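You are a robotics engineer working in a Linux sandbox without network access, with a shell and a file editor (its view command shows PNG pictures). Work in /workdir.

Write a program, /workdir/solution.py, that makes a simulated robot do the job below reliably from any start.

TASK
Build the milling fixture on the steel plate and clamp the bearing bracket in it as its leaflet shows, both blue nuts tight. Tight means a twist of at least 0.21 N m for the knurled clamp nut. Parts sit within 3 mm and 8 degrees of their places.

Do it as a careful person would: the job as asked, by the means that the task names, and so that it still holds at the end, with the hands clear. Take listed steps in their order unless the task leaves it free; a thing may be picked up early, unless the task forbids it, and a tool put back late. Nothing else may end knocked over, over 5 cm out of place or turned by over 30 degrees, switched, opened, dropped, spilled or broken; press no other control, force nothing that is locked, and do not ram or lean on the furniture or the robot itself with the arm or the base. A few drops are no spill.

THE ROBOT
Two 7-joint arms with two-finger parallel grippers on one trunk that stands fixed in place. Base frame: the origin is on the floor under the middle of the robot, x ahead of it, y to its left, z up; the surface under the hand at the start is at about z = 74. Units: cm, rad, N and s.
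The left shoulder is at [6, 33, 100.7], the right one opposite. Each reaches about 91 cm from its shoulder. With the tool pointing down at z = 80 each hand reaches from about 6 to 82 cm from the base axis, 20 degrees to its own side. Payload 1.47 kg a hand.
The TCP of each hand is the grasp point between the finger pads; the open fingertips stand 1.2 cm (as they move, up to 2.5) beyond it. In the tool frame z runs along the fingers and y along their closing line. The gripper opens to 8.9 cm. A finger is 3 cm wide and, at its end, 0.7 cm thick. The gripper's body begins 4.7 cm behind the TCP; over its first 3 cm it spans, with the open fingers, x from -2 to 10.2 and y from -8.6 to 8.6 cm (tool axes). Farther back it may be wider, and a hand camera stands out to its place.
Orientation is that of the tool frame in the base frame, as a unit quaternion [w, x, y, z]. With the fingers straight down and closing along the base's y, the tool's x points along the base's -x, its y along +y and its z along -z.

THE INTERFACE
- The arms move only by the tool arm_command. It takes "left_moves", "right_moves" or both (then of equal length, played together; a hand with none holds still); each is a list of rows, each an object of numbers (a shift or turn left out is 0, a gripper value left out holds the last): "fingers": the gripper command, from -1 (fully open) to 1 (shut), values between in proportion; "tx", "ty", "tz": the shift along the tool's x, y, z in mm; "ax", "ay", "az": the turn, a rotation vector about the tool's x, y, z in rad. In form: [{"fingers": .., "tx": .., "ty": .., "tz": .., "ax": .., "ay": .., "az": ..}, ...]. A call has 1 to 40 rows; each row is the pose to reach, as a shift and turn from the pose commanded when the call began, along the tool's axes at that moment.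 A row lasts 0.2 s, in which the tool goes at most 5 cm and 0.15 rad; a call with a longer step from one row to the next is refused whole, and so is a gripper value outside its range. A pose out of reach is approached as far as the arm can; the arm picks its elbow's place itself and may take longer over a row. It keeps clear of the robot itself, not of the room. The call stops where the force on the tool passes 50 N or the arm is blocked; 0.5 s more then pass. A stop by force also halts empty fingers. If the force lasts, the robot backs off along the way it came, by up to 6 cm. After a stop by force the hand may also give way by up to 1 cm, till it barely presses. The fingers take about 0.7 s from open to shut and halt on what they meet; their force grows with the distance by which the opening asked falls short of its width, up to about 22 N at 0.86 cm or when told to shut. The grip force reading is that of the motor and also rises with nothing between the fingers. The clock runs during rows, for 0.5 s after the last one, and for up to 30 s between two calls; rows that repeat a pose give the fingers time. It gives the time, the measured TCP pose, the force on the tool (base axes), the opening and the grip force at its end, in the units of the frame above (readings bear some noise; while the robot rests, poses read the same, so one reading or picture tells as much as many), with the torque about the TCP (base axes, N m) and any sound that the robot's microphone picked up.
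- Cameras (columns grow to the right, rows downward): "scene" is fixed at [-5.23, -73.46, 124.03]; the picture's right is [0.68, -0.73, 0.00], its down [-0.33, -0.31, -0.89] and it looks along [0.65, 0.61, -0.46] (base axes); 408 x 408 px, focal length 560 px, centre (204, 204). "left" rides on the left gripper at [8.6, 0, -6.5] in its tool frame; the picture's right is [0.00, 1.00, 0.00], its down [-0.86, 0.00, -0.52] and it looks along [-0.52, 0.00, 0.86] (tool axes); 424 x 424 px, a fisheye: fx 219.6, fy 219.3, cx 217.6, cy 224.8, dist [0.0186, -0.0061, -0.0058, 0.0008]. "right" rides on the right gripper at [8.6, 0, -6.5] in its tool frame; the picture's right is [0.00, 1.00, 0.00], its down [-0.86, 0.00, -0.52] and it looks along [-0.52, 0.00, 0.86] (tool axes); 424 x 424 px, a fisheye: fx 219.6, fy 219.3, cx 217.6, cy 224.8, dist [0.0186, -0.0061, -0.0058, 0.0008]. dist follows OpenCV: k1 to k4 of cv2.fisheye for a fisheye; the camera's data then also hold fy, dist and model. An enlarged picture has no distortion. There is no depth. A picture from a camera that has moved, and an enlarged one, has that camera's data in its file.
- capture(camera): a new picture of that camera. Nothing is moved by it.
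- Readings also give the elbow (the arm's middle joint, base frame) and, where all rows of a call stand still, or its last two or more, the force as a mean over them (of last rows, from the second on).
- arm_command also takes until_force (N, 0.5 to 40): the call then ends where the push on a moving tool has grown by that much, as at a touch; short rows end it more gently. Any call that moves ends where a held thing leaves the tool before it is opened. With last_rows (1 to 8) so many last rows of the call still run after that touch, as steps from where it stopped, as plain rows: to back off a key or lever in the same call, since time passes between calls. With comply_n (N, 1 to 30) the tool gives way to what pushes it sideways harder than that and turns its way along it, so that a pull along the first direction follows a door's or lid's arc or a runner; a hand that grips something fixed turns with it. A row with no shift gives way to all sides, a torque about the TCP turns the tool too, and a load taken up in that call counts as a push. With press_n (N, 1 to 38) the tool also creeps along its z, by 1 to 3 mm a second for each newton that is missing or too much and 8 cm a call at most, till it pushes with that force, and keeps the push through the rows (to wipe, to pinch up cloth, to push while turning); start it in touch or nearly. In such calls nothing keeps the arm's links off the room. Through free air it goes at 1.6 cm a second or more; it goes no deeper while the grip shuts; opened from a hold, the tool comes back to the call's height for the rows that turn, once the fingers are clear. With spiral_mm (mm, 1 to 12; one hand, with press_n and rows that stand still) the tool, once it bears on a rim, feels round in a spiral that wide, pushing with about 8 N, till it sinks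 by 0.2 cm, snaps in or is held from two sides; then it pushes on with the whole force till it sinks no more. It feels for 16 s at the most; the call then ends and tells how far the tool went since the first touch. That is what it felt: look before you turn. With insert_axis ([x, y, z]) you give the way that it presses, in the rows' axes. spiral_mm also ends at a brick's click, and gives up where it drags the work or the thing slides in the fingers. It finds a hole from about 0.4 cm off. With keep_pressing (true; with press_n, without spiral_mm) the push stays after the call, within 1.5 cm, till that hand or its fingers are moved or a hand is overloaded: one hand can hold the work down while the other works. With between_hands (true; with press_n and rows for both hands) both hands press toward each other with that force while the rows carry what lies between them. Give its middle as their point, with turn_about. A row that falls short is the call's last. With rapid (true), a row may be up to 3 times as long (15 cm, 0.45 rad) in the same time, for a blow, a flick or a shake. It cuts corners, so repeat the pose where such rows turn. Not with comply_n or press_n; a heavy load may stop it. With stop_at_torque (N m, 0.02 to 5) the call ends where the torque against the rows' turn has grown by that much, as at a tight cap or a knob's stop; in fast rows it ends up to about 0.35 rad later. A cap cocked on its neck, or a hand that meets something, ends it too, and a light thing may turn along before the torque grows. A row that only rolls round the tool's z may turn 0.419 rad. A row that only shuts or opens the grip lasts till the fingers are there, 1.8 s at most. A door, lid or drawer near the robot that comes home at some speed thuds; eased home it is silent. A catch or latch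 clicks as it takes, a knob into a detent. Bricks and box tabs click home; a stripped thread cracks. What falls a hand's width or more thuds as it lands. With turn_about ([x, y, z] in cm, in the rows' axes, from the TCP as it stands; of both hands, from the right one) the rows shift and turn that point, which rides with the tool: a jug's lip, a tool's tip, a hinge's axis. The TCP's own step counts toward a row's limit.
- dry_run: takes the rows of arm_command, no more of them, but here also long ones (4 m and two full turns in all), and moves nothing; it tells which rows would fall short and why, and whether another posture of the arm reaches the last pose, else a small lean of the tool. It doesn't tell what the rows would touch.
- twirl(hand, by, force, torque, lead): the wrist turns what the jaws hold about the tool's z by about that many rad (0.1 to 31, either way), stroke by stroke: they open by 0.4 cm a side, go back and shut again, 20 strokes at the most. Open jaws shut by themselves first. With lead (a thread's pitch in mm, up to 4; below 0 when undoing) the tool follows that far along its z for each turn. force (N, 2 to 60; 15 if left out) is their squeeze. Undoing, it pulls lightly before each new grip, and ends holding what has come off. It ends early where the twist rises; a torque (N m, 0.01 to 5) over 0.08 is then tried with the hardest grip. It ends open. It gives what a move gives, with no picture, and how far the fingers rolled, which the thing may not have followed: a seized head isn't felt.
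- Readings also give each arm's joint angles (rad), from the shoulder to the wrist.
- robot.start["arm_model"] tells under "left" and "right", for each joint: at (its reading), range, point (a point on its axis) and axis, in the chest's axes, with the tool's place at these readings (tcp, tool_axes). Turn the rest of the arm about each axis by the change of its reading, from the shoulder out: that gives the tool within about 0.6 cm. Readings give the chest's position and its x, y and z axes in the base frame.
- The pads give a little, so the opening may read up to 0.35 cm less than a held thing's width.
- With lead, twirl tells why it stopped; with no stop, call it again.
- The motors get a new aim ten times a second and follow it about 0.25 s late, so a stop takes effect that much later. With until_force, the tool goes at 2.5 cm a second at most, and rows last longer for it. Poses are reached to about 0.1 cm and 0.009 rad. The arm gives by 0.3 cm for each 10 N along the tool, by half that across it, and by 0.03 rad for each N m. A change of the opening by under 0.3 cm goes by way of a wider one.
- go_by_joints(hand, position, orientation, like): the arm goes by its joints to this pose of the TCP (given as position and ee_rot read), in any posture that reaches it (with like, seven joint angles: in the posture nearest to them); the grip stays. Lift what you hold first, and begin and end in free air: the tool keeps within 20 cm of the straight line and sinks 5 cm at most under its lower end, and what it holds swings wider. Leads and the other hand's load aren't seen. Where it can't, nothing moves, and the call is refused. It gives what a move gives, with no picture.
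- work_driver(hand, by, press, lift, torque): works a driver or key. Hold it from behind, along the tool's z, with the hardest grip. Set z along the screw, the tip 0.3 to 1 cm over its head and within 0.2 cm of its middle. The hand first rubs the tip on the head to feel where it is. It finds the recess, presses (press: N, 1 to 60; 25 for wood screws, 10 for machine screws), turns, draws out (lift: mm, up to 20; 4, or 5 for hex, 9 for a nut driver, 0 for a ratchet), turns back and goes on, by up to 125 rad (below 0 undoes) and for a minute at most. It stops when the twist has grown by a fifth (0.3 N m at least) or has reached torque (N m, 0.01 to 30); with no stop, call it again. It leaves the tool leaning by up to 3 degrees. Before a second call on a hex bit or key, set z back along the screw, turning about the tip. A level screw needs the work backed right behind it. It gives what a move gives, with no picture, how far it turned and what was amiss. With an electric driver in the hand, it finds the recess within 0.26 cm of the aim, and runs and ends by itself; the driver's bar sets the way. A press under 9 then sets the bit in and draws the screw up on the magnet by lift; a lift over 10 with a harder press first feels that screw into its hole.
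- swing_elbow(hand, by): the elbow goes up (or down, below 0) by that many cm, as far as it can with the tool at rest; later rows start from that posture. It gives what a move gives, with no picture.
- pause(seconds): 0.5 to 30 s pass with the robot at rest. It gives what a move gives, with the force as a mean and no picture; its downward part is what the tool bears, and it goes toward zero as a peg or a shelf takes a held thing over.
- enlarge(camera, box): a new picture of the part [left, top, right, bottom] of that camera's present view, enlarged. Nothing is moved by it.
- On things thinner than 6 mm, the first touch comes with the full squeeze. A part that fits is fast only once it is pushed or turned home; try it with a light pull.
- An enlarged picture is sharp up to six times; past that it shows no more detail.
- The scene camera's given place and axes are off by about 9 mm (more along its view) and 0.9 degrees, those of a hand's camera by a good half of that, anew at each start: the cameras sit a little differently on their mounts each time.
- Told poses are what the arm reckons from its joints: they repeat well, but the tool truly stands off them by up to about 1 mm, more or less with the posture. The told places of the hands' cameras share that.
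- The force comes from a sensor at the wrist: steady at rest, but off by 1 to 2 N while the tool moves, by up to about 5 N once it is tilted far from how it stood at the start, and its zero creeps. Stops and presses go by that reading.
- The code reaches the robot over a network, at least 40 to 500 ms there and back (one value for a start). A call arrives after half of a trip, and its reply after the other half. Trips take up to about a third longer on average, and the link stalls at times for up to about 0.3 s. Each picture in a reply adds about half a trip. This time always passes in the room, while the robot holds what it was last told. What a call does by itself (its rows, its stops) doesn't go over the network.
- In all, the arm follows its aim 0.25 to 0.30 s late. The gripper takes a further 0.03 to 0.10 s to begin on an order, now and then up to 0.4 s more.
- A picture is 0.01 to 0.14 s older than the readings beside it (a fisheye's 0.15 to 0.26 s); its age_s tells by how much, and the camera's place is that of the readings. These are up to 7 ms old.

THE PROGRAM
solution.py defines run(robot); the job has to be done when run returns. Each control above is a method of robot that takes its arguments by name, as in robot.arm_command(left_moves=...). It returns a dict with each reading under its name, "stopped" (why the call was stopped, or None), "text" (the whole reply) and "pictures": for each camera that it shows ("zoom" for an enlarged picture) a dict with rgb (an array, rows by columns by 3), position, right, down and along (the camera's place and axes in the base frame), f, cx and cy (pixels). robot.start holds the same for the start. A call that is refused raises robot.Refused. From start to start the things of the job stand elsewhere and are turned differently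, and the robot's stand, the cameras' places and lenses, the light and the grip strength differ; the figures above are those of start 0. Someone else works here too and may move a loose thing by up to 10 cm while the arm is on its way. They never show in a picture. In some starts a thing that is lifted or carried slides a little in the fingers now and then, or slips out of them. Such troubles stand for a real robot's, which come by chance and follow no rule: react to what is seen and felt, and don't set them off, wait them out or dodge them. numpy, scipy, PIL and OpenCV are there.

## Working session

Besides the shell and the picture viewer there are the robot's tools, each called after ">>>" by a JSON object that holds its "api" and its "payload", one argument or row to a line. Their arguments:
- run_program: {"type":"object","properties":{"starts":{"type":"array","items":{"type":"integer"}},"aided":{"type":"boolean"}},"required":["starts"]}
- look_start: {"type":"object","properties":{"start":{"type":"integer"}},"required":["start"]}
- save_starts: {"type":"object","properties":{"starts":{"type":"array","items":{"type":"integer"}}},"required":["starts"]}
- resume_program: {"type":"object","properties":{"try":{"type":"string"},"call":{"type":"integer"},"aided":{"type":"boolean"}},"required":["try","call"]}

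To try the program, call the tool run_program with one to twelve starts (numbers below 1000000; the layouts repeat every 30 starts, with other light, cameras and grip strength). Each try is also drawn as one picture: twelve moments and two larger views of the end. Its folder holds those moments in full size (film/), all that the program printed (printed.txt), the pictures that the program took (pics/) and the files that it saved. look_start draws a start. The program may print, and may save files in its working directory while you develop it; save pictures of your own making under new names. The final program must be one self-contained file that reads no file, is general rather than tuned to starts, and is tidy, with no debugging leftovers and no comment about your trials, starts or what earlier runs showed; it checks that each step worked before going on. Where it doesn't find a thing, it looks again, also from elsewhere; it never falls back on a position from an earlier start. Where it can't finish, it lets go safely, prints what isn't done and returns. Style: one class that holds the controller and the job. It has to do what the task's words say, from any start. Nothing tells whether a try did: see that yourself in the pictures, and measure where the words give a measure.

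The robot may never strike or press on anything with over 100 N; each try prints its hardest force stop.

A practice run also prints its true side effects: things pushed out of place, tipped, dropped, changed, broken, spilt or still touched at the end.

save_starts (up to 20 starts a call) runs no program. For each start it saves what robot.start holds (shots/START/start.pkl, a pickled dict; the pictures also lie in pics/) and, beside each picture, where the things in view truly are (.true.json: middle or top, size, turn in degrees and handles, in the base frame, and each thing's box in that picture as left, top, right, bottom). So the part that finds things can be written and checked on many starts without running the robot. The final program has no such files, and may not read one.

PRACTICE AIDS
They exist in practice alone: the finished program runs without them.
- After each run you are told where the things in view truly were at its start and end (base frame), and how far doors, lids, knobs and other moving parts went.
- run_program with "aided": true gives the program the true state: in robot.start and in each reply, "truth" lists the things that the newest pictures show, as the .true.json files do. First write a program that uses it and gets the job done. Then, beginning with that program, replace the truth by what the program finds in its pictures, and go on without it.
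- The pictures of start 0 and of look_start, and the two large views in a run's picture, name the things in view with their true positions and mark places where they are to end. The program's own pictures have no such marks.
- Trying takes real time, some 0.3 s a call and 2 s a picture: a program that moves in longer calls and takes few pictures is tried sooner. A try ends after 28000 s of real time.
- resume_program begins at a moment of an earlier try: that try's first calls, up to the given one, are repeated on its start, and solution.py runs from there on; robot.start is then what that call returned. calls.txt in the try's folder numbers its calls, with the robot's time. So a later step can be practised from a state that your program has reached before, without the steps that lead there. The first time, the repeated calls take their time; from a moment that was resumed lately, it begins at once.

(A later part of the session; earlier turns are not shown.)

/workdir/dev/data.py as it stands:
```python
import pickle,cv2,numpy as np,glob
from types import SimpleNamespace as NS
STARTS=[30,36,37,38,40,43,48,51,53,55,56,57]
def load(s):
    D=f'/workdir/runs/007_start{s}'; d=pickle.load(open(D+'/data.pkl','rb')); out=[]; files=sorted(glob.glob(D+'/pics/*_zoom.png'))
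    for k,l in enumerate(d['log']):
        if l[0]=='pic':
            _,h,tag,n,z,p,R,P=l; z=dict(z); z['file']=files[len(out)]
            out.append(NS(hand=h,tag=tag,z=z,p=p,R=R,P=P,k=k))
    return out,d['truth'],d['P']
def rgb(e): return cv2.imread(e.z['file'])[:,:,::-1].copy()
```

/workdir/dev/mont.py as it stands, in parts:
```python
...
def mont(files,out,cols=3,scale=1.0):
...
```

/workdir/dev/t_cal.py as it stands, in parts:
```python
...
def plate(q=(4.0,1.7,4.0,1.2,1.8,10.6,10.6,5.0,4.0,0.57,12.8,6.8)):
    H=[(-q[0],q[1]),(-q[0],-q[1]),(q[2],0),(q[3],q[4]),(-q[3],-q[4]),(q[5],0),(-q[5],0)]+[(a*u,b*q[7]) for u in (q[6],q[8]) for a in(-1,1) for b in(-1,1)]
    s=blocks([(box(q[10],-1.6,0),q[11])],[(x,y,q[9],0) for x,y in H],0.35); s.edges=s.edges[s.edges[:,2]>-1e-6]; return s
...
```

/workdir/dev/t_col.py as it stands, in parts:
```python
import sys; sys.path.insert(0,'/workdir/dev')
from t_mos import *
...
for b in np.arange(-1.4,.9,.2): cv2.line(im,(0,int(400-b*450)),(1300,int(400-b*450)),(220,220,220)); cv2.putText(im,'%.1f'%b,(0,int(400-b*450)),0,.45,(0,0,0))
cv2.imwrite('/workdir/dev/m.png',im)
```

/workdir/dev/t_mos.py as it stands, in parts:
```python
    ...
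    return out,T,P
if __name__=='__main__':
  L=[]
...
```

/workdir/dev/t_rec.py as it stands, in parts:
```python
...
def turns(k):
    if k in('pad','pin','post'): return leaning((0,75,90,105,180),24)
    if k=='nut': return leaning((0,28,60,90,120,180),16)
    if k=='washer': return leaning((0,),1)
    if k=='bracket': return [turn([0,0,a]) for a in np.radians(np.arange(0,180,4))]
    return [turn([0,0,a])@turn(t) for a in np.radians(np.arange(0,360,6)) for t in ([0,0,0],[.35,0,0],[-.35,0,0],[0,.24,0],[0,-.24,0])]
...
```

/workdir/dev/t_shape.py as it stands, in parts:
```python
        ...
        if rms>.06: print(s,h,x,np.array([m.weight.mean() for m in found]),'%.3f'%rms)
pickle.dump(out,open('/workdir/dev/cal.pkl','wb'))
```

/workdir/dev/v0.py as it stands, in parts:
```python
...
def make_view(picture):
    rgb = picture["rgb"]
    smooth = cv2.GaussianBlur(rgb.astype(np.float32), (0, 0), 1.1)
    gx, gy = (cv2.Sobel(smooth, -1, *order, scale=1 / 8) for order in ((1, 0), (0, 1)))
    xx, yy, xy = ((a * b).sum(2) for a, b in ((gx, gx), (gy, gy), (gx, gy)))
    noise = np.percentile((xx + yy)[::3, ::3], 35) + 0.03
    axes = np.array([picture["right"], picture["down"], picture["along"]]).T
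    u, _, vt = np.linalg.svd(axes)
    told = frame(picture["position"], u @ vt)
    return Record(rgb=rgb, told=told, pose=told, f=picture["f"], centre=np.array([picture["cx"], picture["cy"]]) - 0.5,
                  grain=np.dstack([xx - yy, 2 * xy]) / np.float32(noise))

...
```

```bash
mkdir -p /workdir/dev/src && cd /workdir/dev/src && cat > a_geometry.py <<'EOF'
"""Builds the milling fixture on the steel plate and clamps the bearing bracket in it.

The hand cameras are calibrated on the plate, and every part is found by fitting a model of its edges to pictures.
Grasps are chosen against a height map of the bench; a part that cannot go straight to its place is set down and
taken again. Lengths are in cm. A pose is a 4 x 4 matrix; a course is a tool pose as (x, y, z, heading, pitch, roll).
The plate's frame has its origin in the middle of the plate's top, x to the right and y away from the robot.
"""
from itertools import permutations, product
from types import SimpleNamespace as Record

import cv2
import numpy as np
from scipy.spatial.transform import Rotation

cv2.setNumThreads(1)


# ---------------------------------------------------------------- geometry

UP = np.array([0.0, 0.0, 1.0])
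TOOL_DOWN = np.diag([1.0, -1.0, -1.0])


def turn(x=0.0, y=0.0, z=0.0):
    return cv2.Rodrigues(np.array([x, y, z], float))[0]


def frame(origin=(0, 0, 0), axes=np.eye(3)):
    pose = np.eye(4)
    pose[:3, :3], pose[:3, 3] = axes, origin
    return pose


def apply(pose, points):
    return np.asarray(points, float) @ pose[:3, :3].T + pose[:3, 3]


def invert(pose):
    return frame(-pose[:3, 3] @ pose[:3, :3], pose[:3, :3].T)


def nudge(step):
    return frame(step[:3], turn(*step[3:]))


def raised(pose, height):
    return frame(height * UP) @ pose


def apart(a, b):
    return np.linalg.norm(a[:3, 3] - b[:3, 3])


def slant(pose):
    return np.arccos(np.clip(pose[2, 2], -1, 1))


def tool_pose(course):
    return frame(course[:3], turn(z=course[3]) @ turn(y=-course[4]) @ turn(x=course[5]) @ TOOL_DOWN)


def course_of(tool, near_heading):
    heading, pitch, roll = Rotation.from_matrix(tool[:3, :3] @ TOOL_DOWN).as_euler("ZYX")
    heading += 2 * np.pi * round((near_heading - heading) / (2 * np.pi))
    return np.r_[tool[:3, 3], heading, -pitch, roll]


def subdivide(courses, shift, angle):
    """The courses after the first, with enough between them that no step is longer than shift or angle."""
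    steps = []
    for a, b in zip(courses, courses[1:]):
        heading, pitch, roll = np.abs(b - a)[3:]
        count = np.ceil(max(np.linalg.norm((b - a)[:3]) / shift, np.hypot(heading + roll, pitch) / angle, 1))
        steps += list(np.linspace(a, b, int(count) + 1)[1:])
    return steps


def lattice(*axes):
    return np.array(list(product(*axes)), float)


def spaced(low, high, spacing):
    return np.linspace(low, high, int(np.ceil((high - low) / spacing - 1e-6)) + 1)


def box_skin(xs, ys, zs, spacing):
    points = lattice(*(spaced(*sorted(limits), spacing) for limits in (xs, ys, zs)))
    return points[((points == points.min(0)) | (points == points.max(0))).any(1)]


def leanings(degrees, count):
    """Axes tilted by each of the angles, toward up to count sides."""
    return [turn(z=side) @ turn(y=tilt) for tilt in np.radians(degrees)
            for side in np.linspace(0, 2 * np.pi, max(1, round(count * np.sin(tilt))), endpoint=False)]


# ---------------------------------------------------------------- shapes
# A shape has edges (points with their tangents), convex pieces and a test for what lies inside it.
# A turned shape also has flanks: its profile, from which the outline for any eye is worked out.

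def ring(centre, radius, spacing):
    angle = np.linspace(0, 2 * np.pi, max(8, int(2 * np.pi * radius / spacing)), endpoint=False)
    cos, sin, zero = np.cos(angle), np.sin(angle), np.zeros_like(angle)
    return np.c_[centre + radius * np.c_[cos, sin, zero], -sin, cos, zero]


def line(start, end, spacing):
    way = np.subtract(end, start)
    length = np.linalg.norm(way)
    count = max(1, round(length / spacing))
    share = (np.arange(count)[:, None] + 0.5) / count
    return np.c_[start + share * way, np.tile(way / length, (count, 1))]


def turned(profile, bore=0.0, spacing=0.12):
    """A shape from (radius, height) pairs listed upward."""
    radii, heights = np.array(profile, float).T
    rings = [ring((0, 0, z), r, spacing) for r, z in profile]
    bores = [ring((0, 0, z), bore, spacing) for z in heights[[0, -1]] if bore]
    flanks = [line((r0, 0, z0), (r1, 0, z1), spacing)
              for (r0, z0), (r1, z1) in zip(profile, profile[1:]) if z1 - z0 > 0.2]

    def inside(points):
        radius = np.hypot(points[..., 0], points[..., 1])
        return (radius >= bore) & (radius < np.interp(points[..., 2], heights, radii, 0, 0))

    return Record(edges=np.vstack(rings + bores), flanks=np.vstack(flanks), inside=inside,
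                  pieces=[np.vstack(pair)[:, :3] for pair in zip(rings, rings[1:])])


def blocks(prisms, holes, spacing=0.2):
    """A shape from prisms (anticlockwise x, z corners; half width) and rims of holes (x, y, z, radius)."""
    sides = [list(zip(corners, corners[1:] + corners[:1])) for corners, _ in prisms]
    edges = [ring(hole[:3], hole[3], 0.6 * spacing) for hole in holes]
    for (_, half), pairs in zip(prisms, sides):
        for (x0, z0), (x1, z1) in pairs:
            edges += [line((x0, y, z0), (x1, y, z1), spacing) for y in (-half, half)]
            edges.append(line((x0, -half, z0), (x0, half, z0), spacing))

    def inside(points):
        x, y, z = np.moveaxis(points, -1, 0)
        return np.any([np.all([np.abs(y) < half] + [(x1 - x0) * (z - z0) > (z1 - z0) * (x - x0)
                                                    for (x0, z0), (x1, z1) in pairs], 0)
                       for (_, half), pairs in zip(prisms, sides)], 0)

    return Record(edges=np.vstack(edges), flanks=None, inside=inside,
                  pieces=[np.array([(x, y, z) for x, z in corners for y in (-half, half)]) for corners, half in prisms])


def rectangle(half, bottom, top):
    return [(-half, bottom), (half, bottom), (half, top), (-half, top)]


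def edges_facing(shape, eye):
    """The edges and outlines of a shape that show from an eye in the shape's own frame."""
    edges = shape.edges
    if shape.flanks is not None:
        r, z, dr, dz = shape.flanks[:, [0, 2, 3, 5]].T
        cos = (r + (eye[2] - z) * dr / dz) / max(np.hypot(*eye[:2]), 1e-6)
        r, z, dr, dz, cos = (a[np.abs(cos) < 1] for a in (r + 0.003, z, dr, dz, cos))
        for side in (-1, 1):
            angle = np.arctan2(eye[1], eye[0]) + side * np.arccos(cos)
            x, y = np.cos(angle), np.sin(angle)
            edges = np.vstack([edges, np.c_[r * x, r * y, z, dr * x, dr * y, dz]])
    rays = eye - edges[:, :3]
    rays /= np.linalg.norm(rays, axis=1, keepdims=True)
    steps = 0.05 + 4.5 * np.linspace(0, 1, 16) ** 2
    return edges[~shape.inside(edges[:, None, :3] + rays[:, None] * steps[:, None]).any(1)]


# ---------------------------------------------------------------- the robot

SHOULDERS = {"right": np.array([6, -33, 100.7]), "left": np.array([6, 33, 100.7])}
PARKED = {"right": np.array([34, -48, 98, 0, 0, 0.0]), "left": np.array([34, 48, 98, 0, 0, 0.0])}
FULL_OPENING = 8.88
WRIST_LENGTH, WRIST_OFFSET, ARM_LENGTH = 24.7, 7.6, 64.4
CAMERA = frame((8.6, 0, -6.5), turn(y=-0.545) @ turn(z=np.pi / 2))


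def fingertip(width):
    """How far the fingertips stand beyond the TCP at this opening."""
    return np.sqrt(5.5 ** 2 - (width / 2 - 0.9) ** 2) - 3.0


def finger_boxes(width):
    tip, face = fingertip(width), width / 2
    return [box for side in (-1, 1) for box in (
        ((-1.5, 1.5), (side * face, side * (face + 0.7)), (tip - 4.0, tip)),
        ((-0.8, 0.8), (side * (face + 0.7), side * (face + 1.25)), (tip - 4.5, tip - 0.9)))]


def hand_points(width):
    """Points on the fingers, and sparser ones on the rest of the hand, in the tool's frame."""
    tip = fingertip(width)
    fingers = np.vstack([box_skin(*box, 0.55) for box in finger_boxes(width)])
    fingers[(np.abs(fingers[:, 0]) == 1.5) & (fingers[:, 2] == tip)] *= [0.92, 1, 1 - 0.12 / tip]
    span = min(8.6, 5.2 + width / 2)
    body = np.vstack([box_skin((-1.3, 1.3), (-span, span), (tip - 7.1, tip - 4.5), 1.35),
                      box_skin((-3.3, 3.3), (-4.9, 4.9), (-12, -4.7), 2.5),
                      box_skin((-5.6, -2.5), (-1.8, 1.8), (-13, -7.3), 1.9),
                      box_skin((4.5, 9.6), (-2, 2), (-8, -5.6), 2.1),
                      lattice([11.4], (-2, 0, 2), (-8.6, -10.5)),
                      lattice((-4, 0, 4), (-4, 0, 4), (-16, -22, -28))])
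    return fingers, body


def arm_strain(hand, tools):
    """A cost for each tool pose that grows toward the limits of the arm, and is infinite beyond them."""
    pointing = tools[:, :3, 2]
    wrist = tools[:, :3, 3] - WRIST_LENGTH * pointing - SHOULDERS[hand]
    along = (wrist * pointing).sum(1)
    across = np.linalg.norm(wrist - along[:, None] * pointing, axis=1)
    stretch = np.hypot(across - WRIST_OFFSET, along)
    swing = np.arccos(np.clip((wrist * tools[:, :3, 0]).sum(1) / across, -1, 1))
    tilt = np.arccos(np.clip(-pointing[:, 2], -1, 1))
    possible = (stretch < ARM_LENGTH) & (wrist[:, 0] > 12) & (across > 15) & (swing < 2.6) & (tilt < 1.2)
    return np.where(possible, 1.2 * tilt ** 2 + 0.05 * swing ** 3 + 0.8 * np.exp(stretch - ARM_LENGTH), np.inf)


# ---------------------------------------------------------------- the kit

PLATE_TOP = 76.8
TABLE, BOARD, RACK = -2.8, -2.0, -0.4
STUDS, STUD_TOP = [(-7.4, 0), (7.4, 0)], 5.1
PAD_HOLES = [(-4, 1.7), (-4, -1.7), (4, 0)]
PIN_HOLES = [(1.2, 1.8), (-1.2, -1.8)]
POST_HOLES = [(-10.65, 0), (10.65, 0)]
SPARE_HOLES = list(product((-10.65, -4, 4, 10.65), (-5, 5)))
PLATE = blocks([(rectangle(12.8, BOARD, 0), 6.79)],
               [(x, y, 0, 0.555) for x, y in PAD_HOLES + PIN_HOLES + POST_HOLES + SPARE_HOLES], 0.35)
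PLATE.edges = PLATE.edges[PLATE.edges[:, 2] > -1e-6]
BOARD_BLOCK = lattice((-33.8, 33.8), (-19.8, 9.8), (TABLE, BOARD))
RACK_BLOCK = lattice((-31.5, -17.5), (-11.5, 4.5), (BOARD, RACK))
LABEL_BLOCK = lattice((-5.2, 5.2), (-7, -5.3), (BOARD, 0))
NEXT_BENCH = lattice((-66, -47), (-25, 45), (TABLE, 3))
UPRIGHTS = [ring((x, y, top), radius, 0.1)[:, :3] for places, radius, top in (
    (STUDS, 0.4, STUD_TOP), (STUDS, 0.75, 0.7), ([(18, -7), (23.5, -7)], 0.7, -1.2)) for x, y in places]


def list_grasps(shape, faces):
    """Tool poses in a part's frame that hold it by one of its pairs of faces (width, heading, x range, z range)."""
    grasps = []
    for width, heading, xs, zs in faces:
        contact = lattice(spaced(*xs, 0.1), [0], spaced(*zs, 0.1))
        middle = contact.mean(0)
        share = 0.1 if shape.flanks is not None else 0.006
        hand = np.vstack(hand_points(width + 0.2))
        for pitch, aside, depth in product(np.radians(np.arange(-180, 180, 10)), (0, -0.6, 0.6, -1.1, 1.1),
                                           (0.15, 0.35, 0.55, 0.8, 1.1)):
            axes = turn(y=-pitch) @ TOOL_DOWN
            tool = frame(middle - axes @ [aside, 0, fingertip(width) - depth], axes)
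            x, _, z = apply(invert(tool), contact).T
            cover = np.clip(np.minimum(1.5 - np.abs(x), fingertip(width) - z) / 0.5, 0, 1).sum() * share
            tool = frame(axes=turn(z=heading)) @ tool
            if cover > 0.4 * min(zs[1] - zs[0], 1.2) and not shape.inside(apply(tool, hand)).any():
                grasps.append((tool, width, 0.6 / min(cover, 1.4) + 0.35 * abs(aside) + (width > 7)))
    return Record(**dict(zip(("tools", "widths", "costs"), map(np.array, zip(*grasps)))))


def kind_of_part(name, shape, colour, area, faces, places, entry, turns, symmetry=24, gap=0.0, steepest=1.2):
    """places: (x, y, z, heading) on the plate; entry: how far above its place the part first meets its mate;
    turns: the attitudes in which it may be found; gap: how far above its place it is let go;
    steepest: how far the tool may lean there."""
    points = np.vstack(shape.pieces)
    return Record(name=name, shape=shape, colour=colour, area=area, grasps=list_grasps(shape, faces),
                  places=[frame(place[:3], turn(z=place[3])) for place in places], entry=entry, turns=turns,
                  spins=np.array([frame(axes=turn(z=2 * np.pi * i / symmetry)) for i in range(symmetry)]),
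                  gap=gap, steepest=steepest, round=shape.flanks is not None, points=points,
                  radius=np.linalg.norm(points, axis=1).max())


def make_kit():
    """The kinds of part, in the order of the leaflet."""
    def peg(length, profile):
        return turned([(r, z - length / 2) for r, z in [(0.35, 0), (0.5, 0.15), (0.5, 1.2)] + profile])

    def at(holes, height):
        return [(x, y, height, 0) for x, y in holes]

    def lying_flat(headings, leans):
        return [turn(z=heading) @ turn(*lean) for heading in np.radians(headings) for lean in leans]

    tumbled = leanings((0, 75, 90, 105, 180), 24)
    pad = peg(2.6, [(0.9, 1.2), (0.9, 2.5), (0.8, 2.6)])
    pin = peg(4.3, [(0.75, 1.2), (0.75, 2.4), (0.49, 2.4), (0.49, 3.82), (0.28, 4.3)])
    post = peg(4.3, [(1.0, 1.2), (1.0, 3.52), (0.4, 3.52), (0.4, 3.98), (0.27, 4.3)])
    bracket = blocks([(rectangle(5.2, -1.7, -0.78), 2.8), (rectangle(2.79, -0.78, 1.7), 0.96)],
                     [(x, y, -0.78, 0.56) for x, y in PIN_HOLES] + [(x, 0, 1.7, 0.48) for x in (-1.6, 0, 1.6)])
    strap = blocks([([(-3.95, -0.6), (3.95, -0.6), (3.95, -0.1), (2.28, 0.6), (-3.95, 0.6)], 1.2)],
                   lattice((-2.88, 0.35), [0], (-0.6, 0.6), [0.49]))
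    washer = turned([(1.08, -0.3), (1.08, 0.3)], 0.49, 0.08)
    nut = turned([(1.0, -0.9), (1.0, -0.41), (1.44, -0.28), (1.44, 0.76), (1.36, 0.9)], 0.41)
    axis = (0, 0)
    return [
        kind_of_part("rest pad", pad, "gold", 2.5, [(1.8, 0, axis, (-0.1, 1.2))], at(PAD_HOLES, 0.1), 1.2, tumbled),
        kind_of_part("locating pin", pin, "steel", 1.5, [(1.5, 0, axis, (-0.95, 0.25)), (1.0, 0, axis, (0.3, 1.6))],
                     at(PIN_HOLES, 0.95), 1.2, tumbled),
        kind_of_part("heel post", post, "red", 3.0, [(2.0, 0, axis, (-0.95, 1.35))], at(POST_HOLES, 0.95), 1.2, tumbled),
        kind_of_part("bearing bracket", bracket, "steel", 50,
                     [(1.92, 0, (-2.7, 2.7), (-0.3, 1.7)), (5.58, np.pi / 2, (-0.9, 0.9), (-0.3, 1.7))],
                     [(0, 0, 3.1, 0)], 1.7, lying_flat(range(0, 180, 4), [(0, 0)]), symmetry=2),
        kind_of_part("clamping strap", strap, "black", 17,
                     [(2.4, heading, (-2.4, 2.0), (-0.6, 0.6)) for heading in (0, np.pi)],
                     [(-7.75, 0, 2.92, 0), (7.75, 0, 2.92, np.pi)], 2.8,
                     lying_flat(range(0, 360, 6), [(0, 0), (0.35, 0), (-0.35, 0), (0, 0.2), (0, -0.2)]), symmetry=1),
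        kind_of_part("thick washer", washer, "steel", 3.0, [(2.1, 0, axis, (-0.3, 0.3))], at(STUDS, 3.82), 1.6,
                     leanings((0, 20), 16), gap=0.5),
        kind_of_part("clamp nut", nut, "blue", 5.0, [(2.8, 0, axis, (-0.3, 0.8))], at(STUDS, 5.02), 1.0,
                     leanings((0, 28, 60, 90, 120, 180), 16), steepest=0.55)]


EOF
cat > b_vision.py <<'EOF'
# ---------------------------------------------------------------- pictures

def make_view(picture, tool, width, mount, white):
    """A picture with its camera's pose and its field of edge directions, scaled by the picture's own noise."""
    rgb = picture["rgb"]
    smooth = cv2.GaussianBlur(rgb.astype(np.float32), (0, 0), 1.1)
    gx, gy = (cv2.Sobel(smooth, -1, *order, scale=1 / 8) for order in ((1, 0), (0, 1)))
    xx, yy, xy = ((a * b).sum(2) for a, b in ((gx, gx), (gy, gy), (gx, gy)))
    noise = np.float32(np.percentile((xx + yy)[::3, ::3], 35) + 0.03)
    u, _, vt = np.linalg.svd(np.array([picture["right"], picture["down"], picture["along"]]).T)
    told = frame(picture["position"], u @ vt)
    return Record(rgb=smooth / np.float32(white), grain=np.dstack([xx - yy, 2 * xy]) / noise, told=told,
                  pose=told @ mount, f=picture["f"], centre=np.array([picture["cx"], picture["cy"]]) - 0.5,
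                  tool=tool, width=width)


def to_pixels(view, points, camera=None):
    camera = view.pose if camera is None else camera
    local = (points - camera[:3, 3]) @ camera[:3, :3]
    return view.centre + view.f * local[..., :2] / np.maximum(local[..., 2:], 0.1)


def sample(image, pixels):
    return cv2.remap(image, pixels.astype(np.float32), None, cv2.INTER_LINEAR)


def colour_mask(view, colour):
    red, green, blue = np.moveaxis(view.rgb + 4, -1, 0)
    redness, blueness = np.log(red / green), np.log(blue / green)
    neutral = (redness > -0.13) & (redness < 0.13) & (blueness > -0.2) & (blueness < 0.22)
    dark = (green < 0.68 * np.median(green)) & (blueness > 0.01)
    return {"gold": (blueness < -0.42) & (redness < 0.5), "red": redness > 0.5, "blue": blueness > 0.25,
            "black": neutral & dark, "steel": neutral & ~dark, "grey": neutral, "glare": neutral & (green > 225)}[colour]


def silhouette(view, pieces, grow=0):
    mask = np.zeros(view.rgb.shape[:2], np.uint8)
    for piece in pieces:
        cv2.fillConvexPoly(mask, cv2.convexHull(np.clip(to_pixels(view, piece), -9999, 9999).astype(np.int32)), 1)
    return cv2.dilate(mask, np.ones((2 * grow + 1,) * 2, np.uint8)) > 0


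def behind_fingers(view, points):
    local = apply(invert(view.tool), np.vstack([points, view.pose[:3, 3]]))
    starts, rays = local[:-1, None], local[-1] - local[:-1, None] + 1e-9
    boxes = np.sort(finger_boxes(view.width + 0.1)) + [[-0.15, 0.15], [0, 0], [-3, 0.15]]
    crossings = np.sort((boxes - starts[..., None]) / rays[..., None])
    return (np.maximum(crossings[..., 0].max(2), 0) < np.minimum(crossings[..., 1].min(2), 1)).any(1)


def outline(view, shape, pose):
    """The visible edge points of a shape, with their pixels and their normals in the picture."""
    edges = edges_facing(shape, apply(invert(pose), view.pose[:3, 3]))
    points = apply(pose, edges[:, :3])
    pixels = to_pixels(view, points)
    along = to_pixels(view, apply(pose, edges[:, :3] + 0.01 * edges[:, 3:])) - pixels
    length = np.linalg.norm(along, axis=1) + 1e-9
    keep = (pixels > 4).all(1) & (pixels < np.array(view.rgb.shape[1::-1]) - 5).all(1)
    keep &= (length > 0.3 * np.median(length)) & ~behind_fingers(view, points)
    return edges[keep, :3], pixels[keep], along[keep, ::-1] * [-1, 1] / length[keep, None]


def match(view, shape, pose, reach):
    """For each edge point of the shape, the likeliest edge of the picture within reach of it."""
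    points, pixels, normals = outline(view, shape, pose)
    scale = view.f / apart(pose, view.pose)
    offset = weight = np.zeros(0)
    if len(points):
        span = max(2.5, reach * scale)
        steps = np.arange(-int(span) - 1, int(span) + 2)
        grain = sample(view.grain, pixels[:, None] + steps[:, None] * normals[:, None])
        nx, ny = normals.T[..., None]
        edge = np.sqrt(np.maximum(grain[..., 0] * (nx * nx - ny * ny) + grain[..., 1] * 2 * nx * ny, 0))
        low, mid, high = edge[:, :-2], edge[:, 1:-1], edge[:, 2:]
        clear = mid ** 2 / (mid ** 2 + 16) * ((mid > low) & (mid >= high))
        best = np.argmax(clear * mid ** 0.25 * np.exp(-(steps[1:-1] / span) ** 2), 1)
        low, mid, high, weight = (a[np.arange(len(best)), best] for a in (low, mid, high, clear))
        offset = steps[best + 1] + np.clip(0.5 * (high - low) / np.maximum(2 * mid - low - high, 1e-6), -0.5, 0.5)
    return Record(view=view, points=points, found=pixels + offset[:, None] * normals, normals=normals,
                  weight=weight, offset=offset, scale=scale)


def misfit(matched, pose, camera=None):
    pixels = to_pixels(matched.view, apply(pose, matched.points), camera)
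    return ((pixels - matched.found) * matched.normals).sum(1) / matched.scale


def solve(residuals, start, weight, tolerance, spread):
    """One step of robust least squares, for unknowns that are expected within spread of zero."""
    errors = residuals(start)
    slope = np.array([(residuals(start + step) - errors) / 1e-4 for step in 1e-4 * np.eye(len(start))]).T
    prior = np.diag(1 / np.square(spread))
    step = np.zeros(len(start))
    for _ in range(3):
        trust = weight / (1 + ((errors + slope @ step) / tolerance) ** 2) ** 2 / (2 * tolerance) ** 2
        step = -np.linalg.solve(slope.T @ (trust[:, None] * slope) + prior, slope.T @ (trust * errors) + prior @ start)
    return start + step


def fit(views, shape, pose, spread, reaches=(0.25, 0.2, 0.12, 0.08, 0.05), axes=np.eye(3)):
    """The nearby pose that suits the views best. spread: the likely shifts along and turns about the axes."""
    pivot = frame(pose[:3, 3], axes)
    local = invert(pivot) @ pose
    step = np.zeros(6)
    for reach in reaches:
        found = [match(view, shape, pivot @ nudge(step) @ local, reach) for view in views]
        step = solve(lambda trial: np.concatenate([misfit(m, pivot @ nudge(trial) @ local) for m in found]), step,
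                     np.concatenate([m.weight for m in found]), max(reach / 2, 1.2 / found[0].scale), spread)
    return pivot @ nudge(step) @ local


def support(views, shape, pose):
    """For each edge point in each view, from 0 to 1, how well the picture bears it out."""
    found = [match(view, shape, pose, 0.05) for view in views]
    return np.concatenate([m.weight * np.exp(-0.5 * (m.offset / max(1.2, 0.03 * m.scale)) ** 2) for m in found] + [[0]])


def likely_poses(views, shape, middle, turns, shifts, count, detail=14, floors=None):
    """The best shift from the middle for each of the turns, best first, by correlating edge directions.
    detail: pixels to a cm; floors: the heights between which the shape has to rest."""
    tables = []
    for view in views:
        shrink = min(1.0, detail * np.linalg.norm(middle - view.pose[:3, 3]) / view.f)
        field = view.grain / (np.linalg.norm(view.grain, axis=2, keepdims=True) + 16)
        field = cv2.resize(cv2.GaussianBlur(field, (0, 0), 0.9 / shrink), None, fx=shrink, fy=shrink,
                           interpolation=cv2.INTER_AREA)
        cells = np.rint((to_pixels(view, middle + shifts) + 0.5) * shrink - 0.5).astype(int)
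        tables.append((view, shrink, cv2.split(field), *np.clip(cells, 0, np.array(field.shape[1::-1]) - 1).T))
    ranked = []
    for axes in turns:
        score = np.zeros(len(shifts))
        for view, shrink, fields, columns, rows in tables:
            _, pixels, normals = outline(view, shape, frame(middle, axes))
            cells = np.rint((pixels - to_pixels(view, middle)) * shrink).astype(int)
            half = np.abs(cells).max(initial=1)
            stamp = np.zeros((2, 2 * half + 1, 2 * half + 1), np.float32)
            stamp[:, cells[:, 1] + half, cells[:, 0] + half] = normals[:, 0] ** 2 - normals[:, 1] ** 2, 2 * normals.prod(1)
            agreement = sum(cv2.filter2D(field, -1, layer, borderType=cv2.BORDER_CONSTANT)
                            for field, layer in zip(fields, stamp))
            score += agreement[rows, columns] / np.sqrt(np.square(stamp).sum() + 1)
        if floors is not None:
            bottom = middle[2] + shifts[:, 2] + (shape.edges[:, :3] @ axes[2]).min()
            score[(bottom < floors[0] - 0.25) | (bottom > floors[1] + 0.4)] = -np.inf
        ranked.append((score.max(), frame(middle + shifts[score.argmax()], axes)))
    return [pose for _, pose in sorted(ranked, key=lambda entry: -entry[0])[:count]]


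def best_supported(views, shape, poses):
    return max(poses, key=lambda pose: (support(views, shape, pose) - 0.3).sum())


def shows(views, kind, pose):
    """Whether the views show a part of this kind at this pose, by its edges and by its colour."""
    pieces = [apply(pose, piece) for piece in kind.shape.pieces]
    colours = {"gold": ("gold", "glare"), "steel": ("grey",), "black": ("grey",)}.get(kind.colour, (kind.colour,))
    coloured = np.concatenate([np.any([colour_mask(view, colour) for colour in colours], 0)[silhouette(view, pieces)]
                               for view in views] + [[0]])
    return support(views, kind.shape, pose).mean() > 0.33 and coloured.mean() > 0.15


def calibrate(views, plate):
    """From views of the plate by one hand: the plate's pose, and how that hand's camera truly sits."""
    found = []
    for view in views:
        shifts = lattice(*[spaced(-2.5, 2.5, 0.1)] * 2, [0])
        guess, = likely_poses([view], PLATE, plate[:3, 3], [plate[:3, :3]], shifts, 1, detail=5)
        pose = fit([view], PLATE, guess, [2, 2, 2, 0.03, 0.03, 0.1], (0.8, 0.6, 0.5, 0.3, 0.15, 0.08, 0.05))
        if support([view], PLATE, pose).mean() > 0.5:
            found.append(match(view, PLATE, pose, 0.05))
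    if len(found) < 3:
        raise RuntimeError("the plate did not show well enough")

    def poses(values):
        return plate @ frame(values[6:9], turn(z=values[9])), nudge(values[:6])

    def residuals(values):
        pose, mount = poses(values)
        return np.concatenate([misfit(m, pose, m.view.told @ mount) for m in found])

    weight = np.concatenate([m.weight * (np.abs(m.offset) < 1.5) for m in found])
    values = np.zeros(10)
    for tolerance in (3, 0.5, 0.2, 0.2):
        values = solve(residuals, values, 10 * weight * tolerance ** 2, tolerance, [0.5] * 3 + [0.012] * 3 + [2, 2, 0.02, 0.1])
    return poses(values)


# ---------------------------------------------------------------- maps of the bench, in the plate's frame

CELL, MAP_CORNER, MAP_SHAPE = 0.15, np.array([-60.0, -39.0]), (500, 800)
MARGINS = [(0.15, 0.1), (0.45, 0.2), (0.75, 0.4), (1.5, 1.0)]
TALLEST_LOOSE = 2.4


def disc(radius):
    size = 2 * round(radius) + 1
    return cv2.getStructuringElement(cv2.MORPH_ELLIPSE, (size, size))


def map_points(height, stride):
    rows, columns = np.mgrid[:MAP_SHAPE[0]:stride, :MAP_SHAPE[1]:stride]
    return np.dstack([MAP_CORNER[0] + CELL * columns, MAP_CORNER[1] + CELL * rows, np.full(rows.shape, height)])


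def map_cells(points):
    cells = np.clip(np.rint((points[..., :2] - MAP_CORNER) / CELL).astype(int), 0, np.array(MAP_SHAPE[::-1]) - 1)
    return cells[..., 1], cells[..., 0]


def with_pieces(heights, pieces):
    heights = heights.copy()
    for piece in pieces:
        mask = np.zeros(MAP_SHAPE, np.uint8)
        cv2.fillConvexPoly(mask, cv2.convexHull(np.int32(map_cells(piece)[::-1]).T.copy()), 1)
        heights[(mask > 0) & (heights < piece[:, 2].max())] = piece[:, 2].max()
    return heights


def with_margins(heights):
    """The map grown sideways and upward by each of the margins. The last one also clears parts not yet seen."""
    layers = np.array([cv2.dilate(heights, disc(side / CELL)) + above for side, above in MARGINS])
    layers[-1] = np.maximum(layers[-1], TALLEST_LOOSE + 0.6)
    return layers


def collides(layers, tools, points, levels):
    """For each tool pose in the plate's frame, whether any of its points is under the map of that point's level."""
    hits = [np.zeros(0, bool)]
    for first in range(0, len(tools), 400):
        some = tools[first:first + 400]
        moved = points @ some[:, :3, :3].transpose(0, 2, 1) + some[:, None, :3, 3]
        hits.append((moved[..., 2] < layers[(levels, *map_cells(moved))]).any(1))
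    return np.concatenate(hits)


def backdrop(views, plate):
    """The heights of the leaflet and the rag behind the board, rising from where the views show their front edges."""
    points = map_points(TABLE, 1)
    heights = np.full(MAP_SHAPE, TABLE, np.float32)
    pixels = [to_pixels(view, apply(plate, points)) for view in views]
    for colour, slope, tallest in (("grey", 2.4, 27), ("red", 1.5, 3.2)):
        seen = np.any([sample(np.uint8(colour_mask(view, colour)), at) for view, at in zip(views, pixels)], 0)
        seen = np.uint8(seen & (points[..., 1] > 11) & (np.abs(points[..., 0]) < 44))
        seen = cv2.morphologyEx(cv2.morphologyEx(seen, cv2.MORPH_CLOSE, disc(2)), cv2.MORPH_OPEN, disc(1.6 / CELL))
        depth = CELL * np.cumsum(np.maximum.accumulate(seen), 0)
        heights = np.maximum(heights, TABLE + np.minimum(slope * depth, tallest))
    return heights.astype(np.float32)


def sightings(views, plate, kind, known, open_ground):
    """Places where the views show a patch of this kind's colour and size that is none of the known pieces."""
    stride = 2
    points = map_points(-0.2 if kind.turns[-1][2, 2] < 0 and kind.radius > 2 else -1.0, stride)
    inner, outer = (disc((kind.radius + extra) / CELL / stride).astype(np.float32) for extra in (0, 1.2))
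    fixed = [PLATE.pieces[0], RACK_BLOCK] if kind.colour == "steel" else [LABEL_BLOCK]
    known = known + [apply(plate, piece) for piece in fixed]
    score, density = np.zeros((2, *points.shape[:2]), np.float32)
    for view in views:
        mask = np.float32(colour_mask(view, kind.colour))
        if kind.colour == "gold":
            mask += 0.45 * colour_mask(view, "glare") * ~silhouette(view, known + [apply(plate, RACK_BLOCK)], 3)
        fingers = [apply(view.tool, lattice(*box)) for box in finger_boxes(view.width)]
        mask[silhouette(view, known, 3) | silhouette(view, fingers, 20)] = 0
        pixels = to_pixels(view, apply(plate, points))
        seen = sample(cv2.blur(mask, (3, 3)), pixels) * open_ground[::stride, ::stride] * (CELL * stride) ** 2 / kind.area
        within, around = (cv2.filter2D(seen, -1, kernel, borderType=cv2.BORDER_CONSTANT) for kernel in (inner, outer))
        central = 1 - 0.3 * np.minimum(np.linalg.norm(pixels / mask.shape[::-1] - 0.5, axis=2), 1)
        alone = np.minimum(within, 1) * within / (2 * around - within + 0.01) * central
        better = alone > score
        score[better] = alone[better]
        density[better] = cv2.GaussianBlur(seen, (0, 0), 0.5 * kind.radius / CELL / stride)[better]
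    found = []
    while score.max() > 0.2 and len(found) < 12:
        distance = np.linalg.norm(points - points.reshape(-1, 3)[score.argmax()], axis=2)
        weight = (density * score)[distance < 0.8 * kind.radius] ** 4
        found.append((score.max(), np.average(points[distance < 0.8 * kind.radius], 0, weight + 1e-30)))
        score[distance < kind.radius + 0.8] = 0
    return found


EOF
cd /workdir/dev && cat > t_det.py <<'EOF'
import sys,time; sys.path.insert(0,'/workdir/dev')
exec(open('/workdir/dev/src/a_geometry.py').read()+open('/workdir/dev/src/b_vision.py').read())
import data,pickle; from mont import mont
np.set_printoptions(precision=2,suppress=True,linewidth=200)
CAL=pickle.load(open('/workdir/dev/cal.pkl','rb'))
def mv(s,e,W=(1,1,1)): return make_view(dict(e.z,rgb=data.rgb(e)),frame(e.p,e.R),8.88,CAL[s,e.hand][1],W)
def whites(s):
    ps,T,P=data.load(s); W={}
    for h in('right','left'):
        w=np.vstack([sample(v.rgb,to_pixels(v,apply(CAL[s,h][0],lattice(range(-11,12,2),(-3,3),[0])))[None])[0] for v in [mv(s,e) for e in ps if e.tag=='plate' and e.hand==h]]); W[h]=np.median(w/w[:,1:2],0)
    return W
if __name__=='__main__':
  t=time.time(); KIT=make_kit(); print(time.time()-t,[len(k.grasps.costs) for k in KIT]); L=[]
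  for s in data.STARTS:
    if s in(37,56,57): continue
    ps,T,P=data.load(s); W=whites(s); vs=[mv(s,e,W[e.hand]) for e in ps if e.tag=='tile']; plate=CAL[s,'right'][0]
    t=time.time(); H=backdrop(vs,plate); pts=map_points(0,1); og=(H<TABLE+1.5)&(pts[...,1]>-25.5)&(np.abs(pts[...,0])<44.5)
    L.append(cv2.flip(np.uint8(np.clip((H+2.8)*30,0,255)),0)[:220,:,None].repeat(3,2))
    known=[]; out=''
    for i in (6,2,0,4,3,5,1):
        k=KIT[i]; tr=[x for x in T if x['name'].split()[-1]==k.name.split()[-1]]
        f=sightings(vs,plate,k,known,og); out+='\n   '+k.name.split()[-1]
        for sc,p in f[:len(k.places)+2]:
            d=min(np.linalg.norm((apply(plate,p)-x['centre'])[:2]) for x in tr); out+=' %.2f'%sc+('(%.1f)'%d if d<2.5 else '[X %.0f,%.0f]'%tuple(p[:2]))
        for x in tr: known.append(np.array(x['centre'])+lattice(*[(-a/2,a/2) for a in (x['size'] if x['tilt']<45 else [max(x['size'])]*2+[2])])@turn(z=np.radians(x['yaw'])).T)
    print(s,'%.1f'%(time.time()-t),out.replace('\n   ',' | '))
  mont(L,'/workdir/dev/m.png',2,1)
EOF
python3 t_det.py
```

```text
1.0189173221588135 [806, 967, 848, 668, 1602, 758, 794]
30 2.3  | nut 0.90(0.2) 0.85(0.1) | post 0.97(0.1) 0.88(0.1) 0.72[X -29,18] 0.69[X -24,15] | pad 0.95(0.2) 0.92(0.3) 0.90(0.2) 0.40[X -0,20] 0.37[X 18,-7] | strap 0.88(0.1) 0.73(0.3) 0.24[X 22,-23] 0.23[X 28,3] | bracket 0.83(0.5) 0.35[X -3,19] 0.33[X 33,-26] | washer 0.90(0.1) 0.87(0.1) 0.65[X -9,-12] 0.62[X -5,-19] | pin 0.94(0.2) 0.86[X -6,-18] 0.86[X -0,-18] 0.81[X -8,19]
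36 1.8  | nut 0.87(0.1) 0.84(0.3) | post 0.94(0.0) 0.89(0.1) 0.75[X -15,17] 0.65[X -28,18] | pad 0.93(0.0) 0.89(0.1) 0.57[X 2,5] 0.51[X 5,6] 0.44[X -2,-21] | strap 0.89(0.3) 0.83(0.1) 0.35[X 28,1] 0.25[X 34,-7] | bracket 0.92(0.2) 0.44[X -2,-24] 0.33[X 5,18] | washer 0.87(0.2) 0.87(0.2) 0.55[X -12,-9] 0.53[X -7,16] | pin 0.89(0.3) 0.88(0.2) 0.82[X -7,17] 0.68[X -0,-18]
38 1.9  | nut 0.92(0.1) 0.89(0.0) | post 0.92(0.1) 0.91(0.5) 0.81[X -14,17] 0.64[X -23,15] | pad 0.88(0.2) 0.87(0.1) 0.87(0.6) 0.53[X 7,-5] 0.46[X -8,-15] | strap 0.86(0.3) 0.84(0.3) 0.31[X 24,-23] 0.23[X 24,-15] | bracket 0.92(0.3) 0.37[X -11,-12] 0.36[X 27,19] | washer 0.88(0.2) 0.85(0.2) 0.71[X -36,8] 0.60[X -30,8] | pin 0.99(0.3) 0.96(0.2) 0.86[X -5,-18] 0.69[X -7,15]
40 2.2  | nut 0.87(0.1) 0.87(0.1) | post 0.98(0.1) 0.95(0.4) 0.79[X -29,18] 0.68[X -24,15] | pad 0.97(0.2) 0.94(0.1) 0.90(0.3) 0.46[X 1,19] 0.39[X -10,-11] | strap 0.90(0.1) 0.82(0.0) 0.24[X 26,-8] 0.24[X 28,7] | bracket 0.91(0.1) 0.36[X -13,-22] 0.30[X 3,17] | washer 0.88(0.0) 0.87(0.0) 0.73[X -20,-13] 0.60[X -15,-1] | pin 0.99(0.1) 0.91(0.3) 0.82[X -8,18] 0.78[X -0,-18]
43 2.4  | nut 0.85(0.1) 0.84(0.1) | post 0.99(0.3) 0.95(0.3) 0.73[X -15,17] 0.72[X -29,18] | pad 0.97(0.1) 0.95(0.2) 0.89(0.1) 0.75[X -17,-15] 0.51[X -24,-16] | strap 0.89(0.1) 0.88(0.1) 0.31[X 25,-0] 0.30[X 16,-5] | bracket 0.96(0.3) 0.35[X -14,-18] 0.35[X -25,-22] | washer 0.87(0.1) 0.86(0.1) 0.74[X -24,7] 0.54[X -6,15] | pin 0.91(0.4) 0.86[X -5,-18] 0.80(0.5) 0.72[X 0,-18]
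48 2.1  | nut 0.89(0.1) 0.85(0.1) | post 0.97(0.3) 0.95(0.1) 0.77[X -29,19] 0.68[X -23,15] | pad 0.92(0.6) 0.86(0.5) 0.63[X -25,-18] 0.47(0.8) 0.43[X 6,5] | strap 0.83(0.1) 0.78(0.6) 0.25[X 37,7] 0.23[X 35,-0] | bracket 0.87(0.2) 0.46[X -25,-23] 0.40[X -34,-22] | washer 0.85(0.1) 0.83(0.0) 0.46[X -5,-18] 0.44[X 32,12] | pin 0.86[X -5,-18] 0.84(0.2) 0.82[X -18,-25] 0.71[X -7,13]
51 2.1  | nut 0.84(0.1) 0.82(0.2) | post 0.99(0.2) 0.89(0.2) 0.79[X -29,18] 0.63[X -15,17] | pad 0.96(0.3) 0.89(0.3) 0.53[X 5,6] 0.51[X -9,6] 0.50[X 1,-16] | strap 0.90(0.1) 0.82(0.1) 0.35[X 23,-2] 0.25[X 11,-18] | bracket 0.79(0.2) 0.51[X 6,-24] 0.38[X -2,-21] | washer 0.86(0.0) 0.80(0.1) 0.66[X -17,-18] 0.52[X -11,-22] | pin 0.96(0.2) 0.87(0.7) 0.86[X -5,-18] 0.81[X -6,18]
53 2.1  | nut 0.90(0.1) 0.86(0.1) | post 0.98(0.1) 0.93(0.1) 0.83[X -29,19] 0.71[X -15,17] | pad 0.94(0.2) 0.94(0.2) 0.56[X 5,18] 0.56[X -9,6] 0.56(0.4) | strap 0.87(0.1) 0.82(0.0) 0.24[X 36,-10] 0.22[X 27,11] | bracket 0.94(0.1) 0.40[X 20,18] 0.37[X -11,-22] | washer 0.88(0.1) 0.87(0.1) 0.64[X -35,-0] 0.60[X -5,16] | pin 0.93(0.3) 0.91(0.2) 0.66(1.7) 0.66[X 4,-18]
55 2.0  | nut 0.88(0.1) 0.86(0.2) | post 0.94(0.4) 0.93(0.1) 0.68[X -15,17] 0.64[X -28,18] | pad 0.95(0.1) 0.95(0.3) 0.86(0.4) 0.48[X 1,-16] 0.48[X -2,-16] | strap 0.86(0.3) 0.85(0.3) 0.27[X 34,-3] 0.25[X 27,-6] | bracket 0.85(0.3) 0.37[X 5,18] 0.35[X -3,18] | washer 0.87(0.3) 0.85(0.3) 0.65[X -5,-18] 0.64[X -37,-15] | pin 0.98(0.4) 0.96[X -5,-18] 0.95(0.4) 0.92[X 4,-18]
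```

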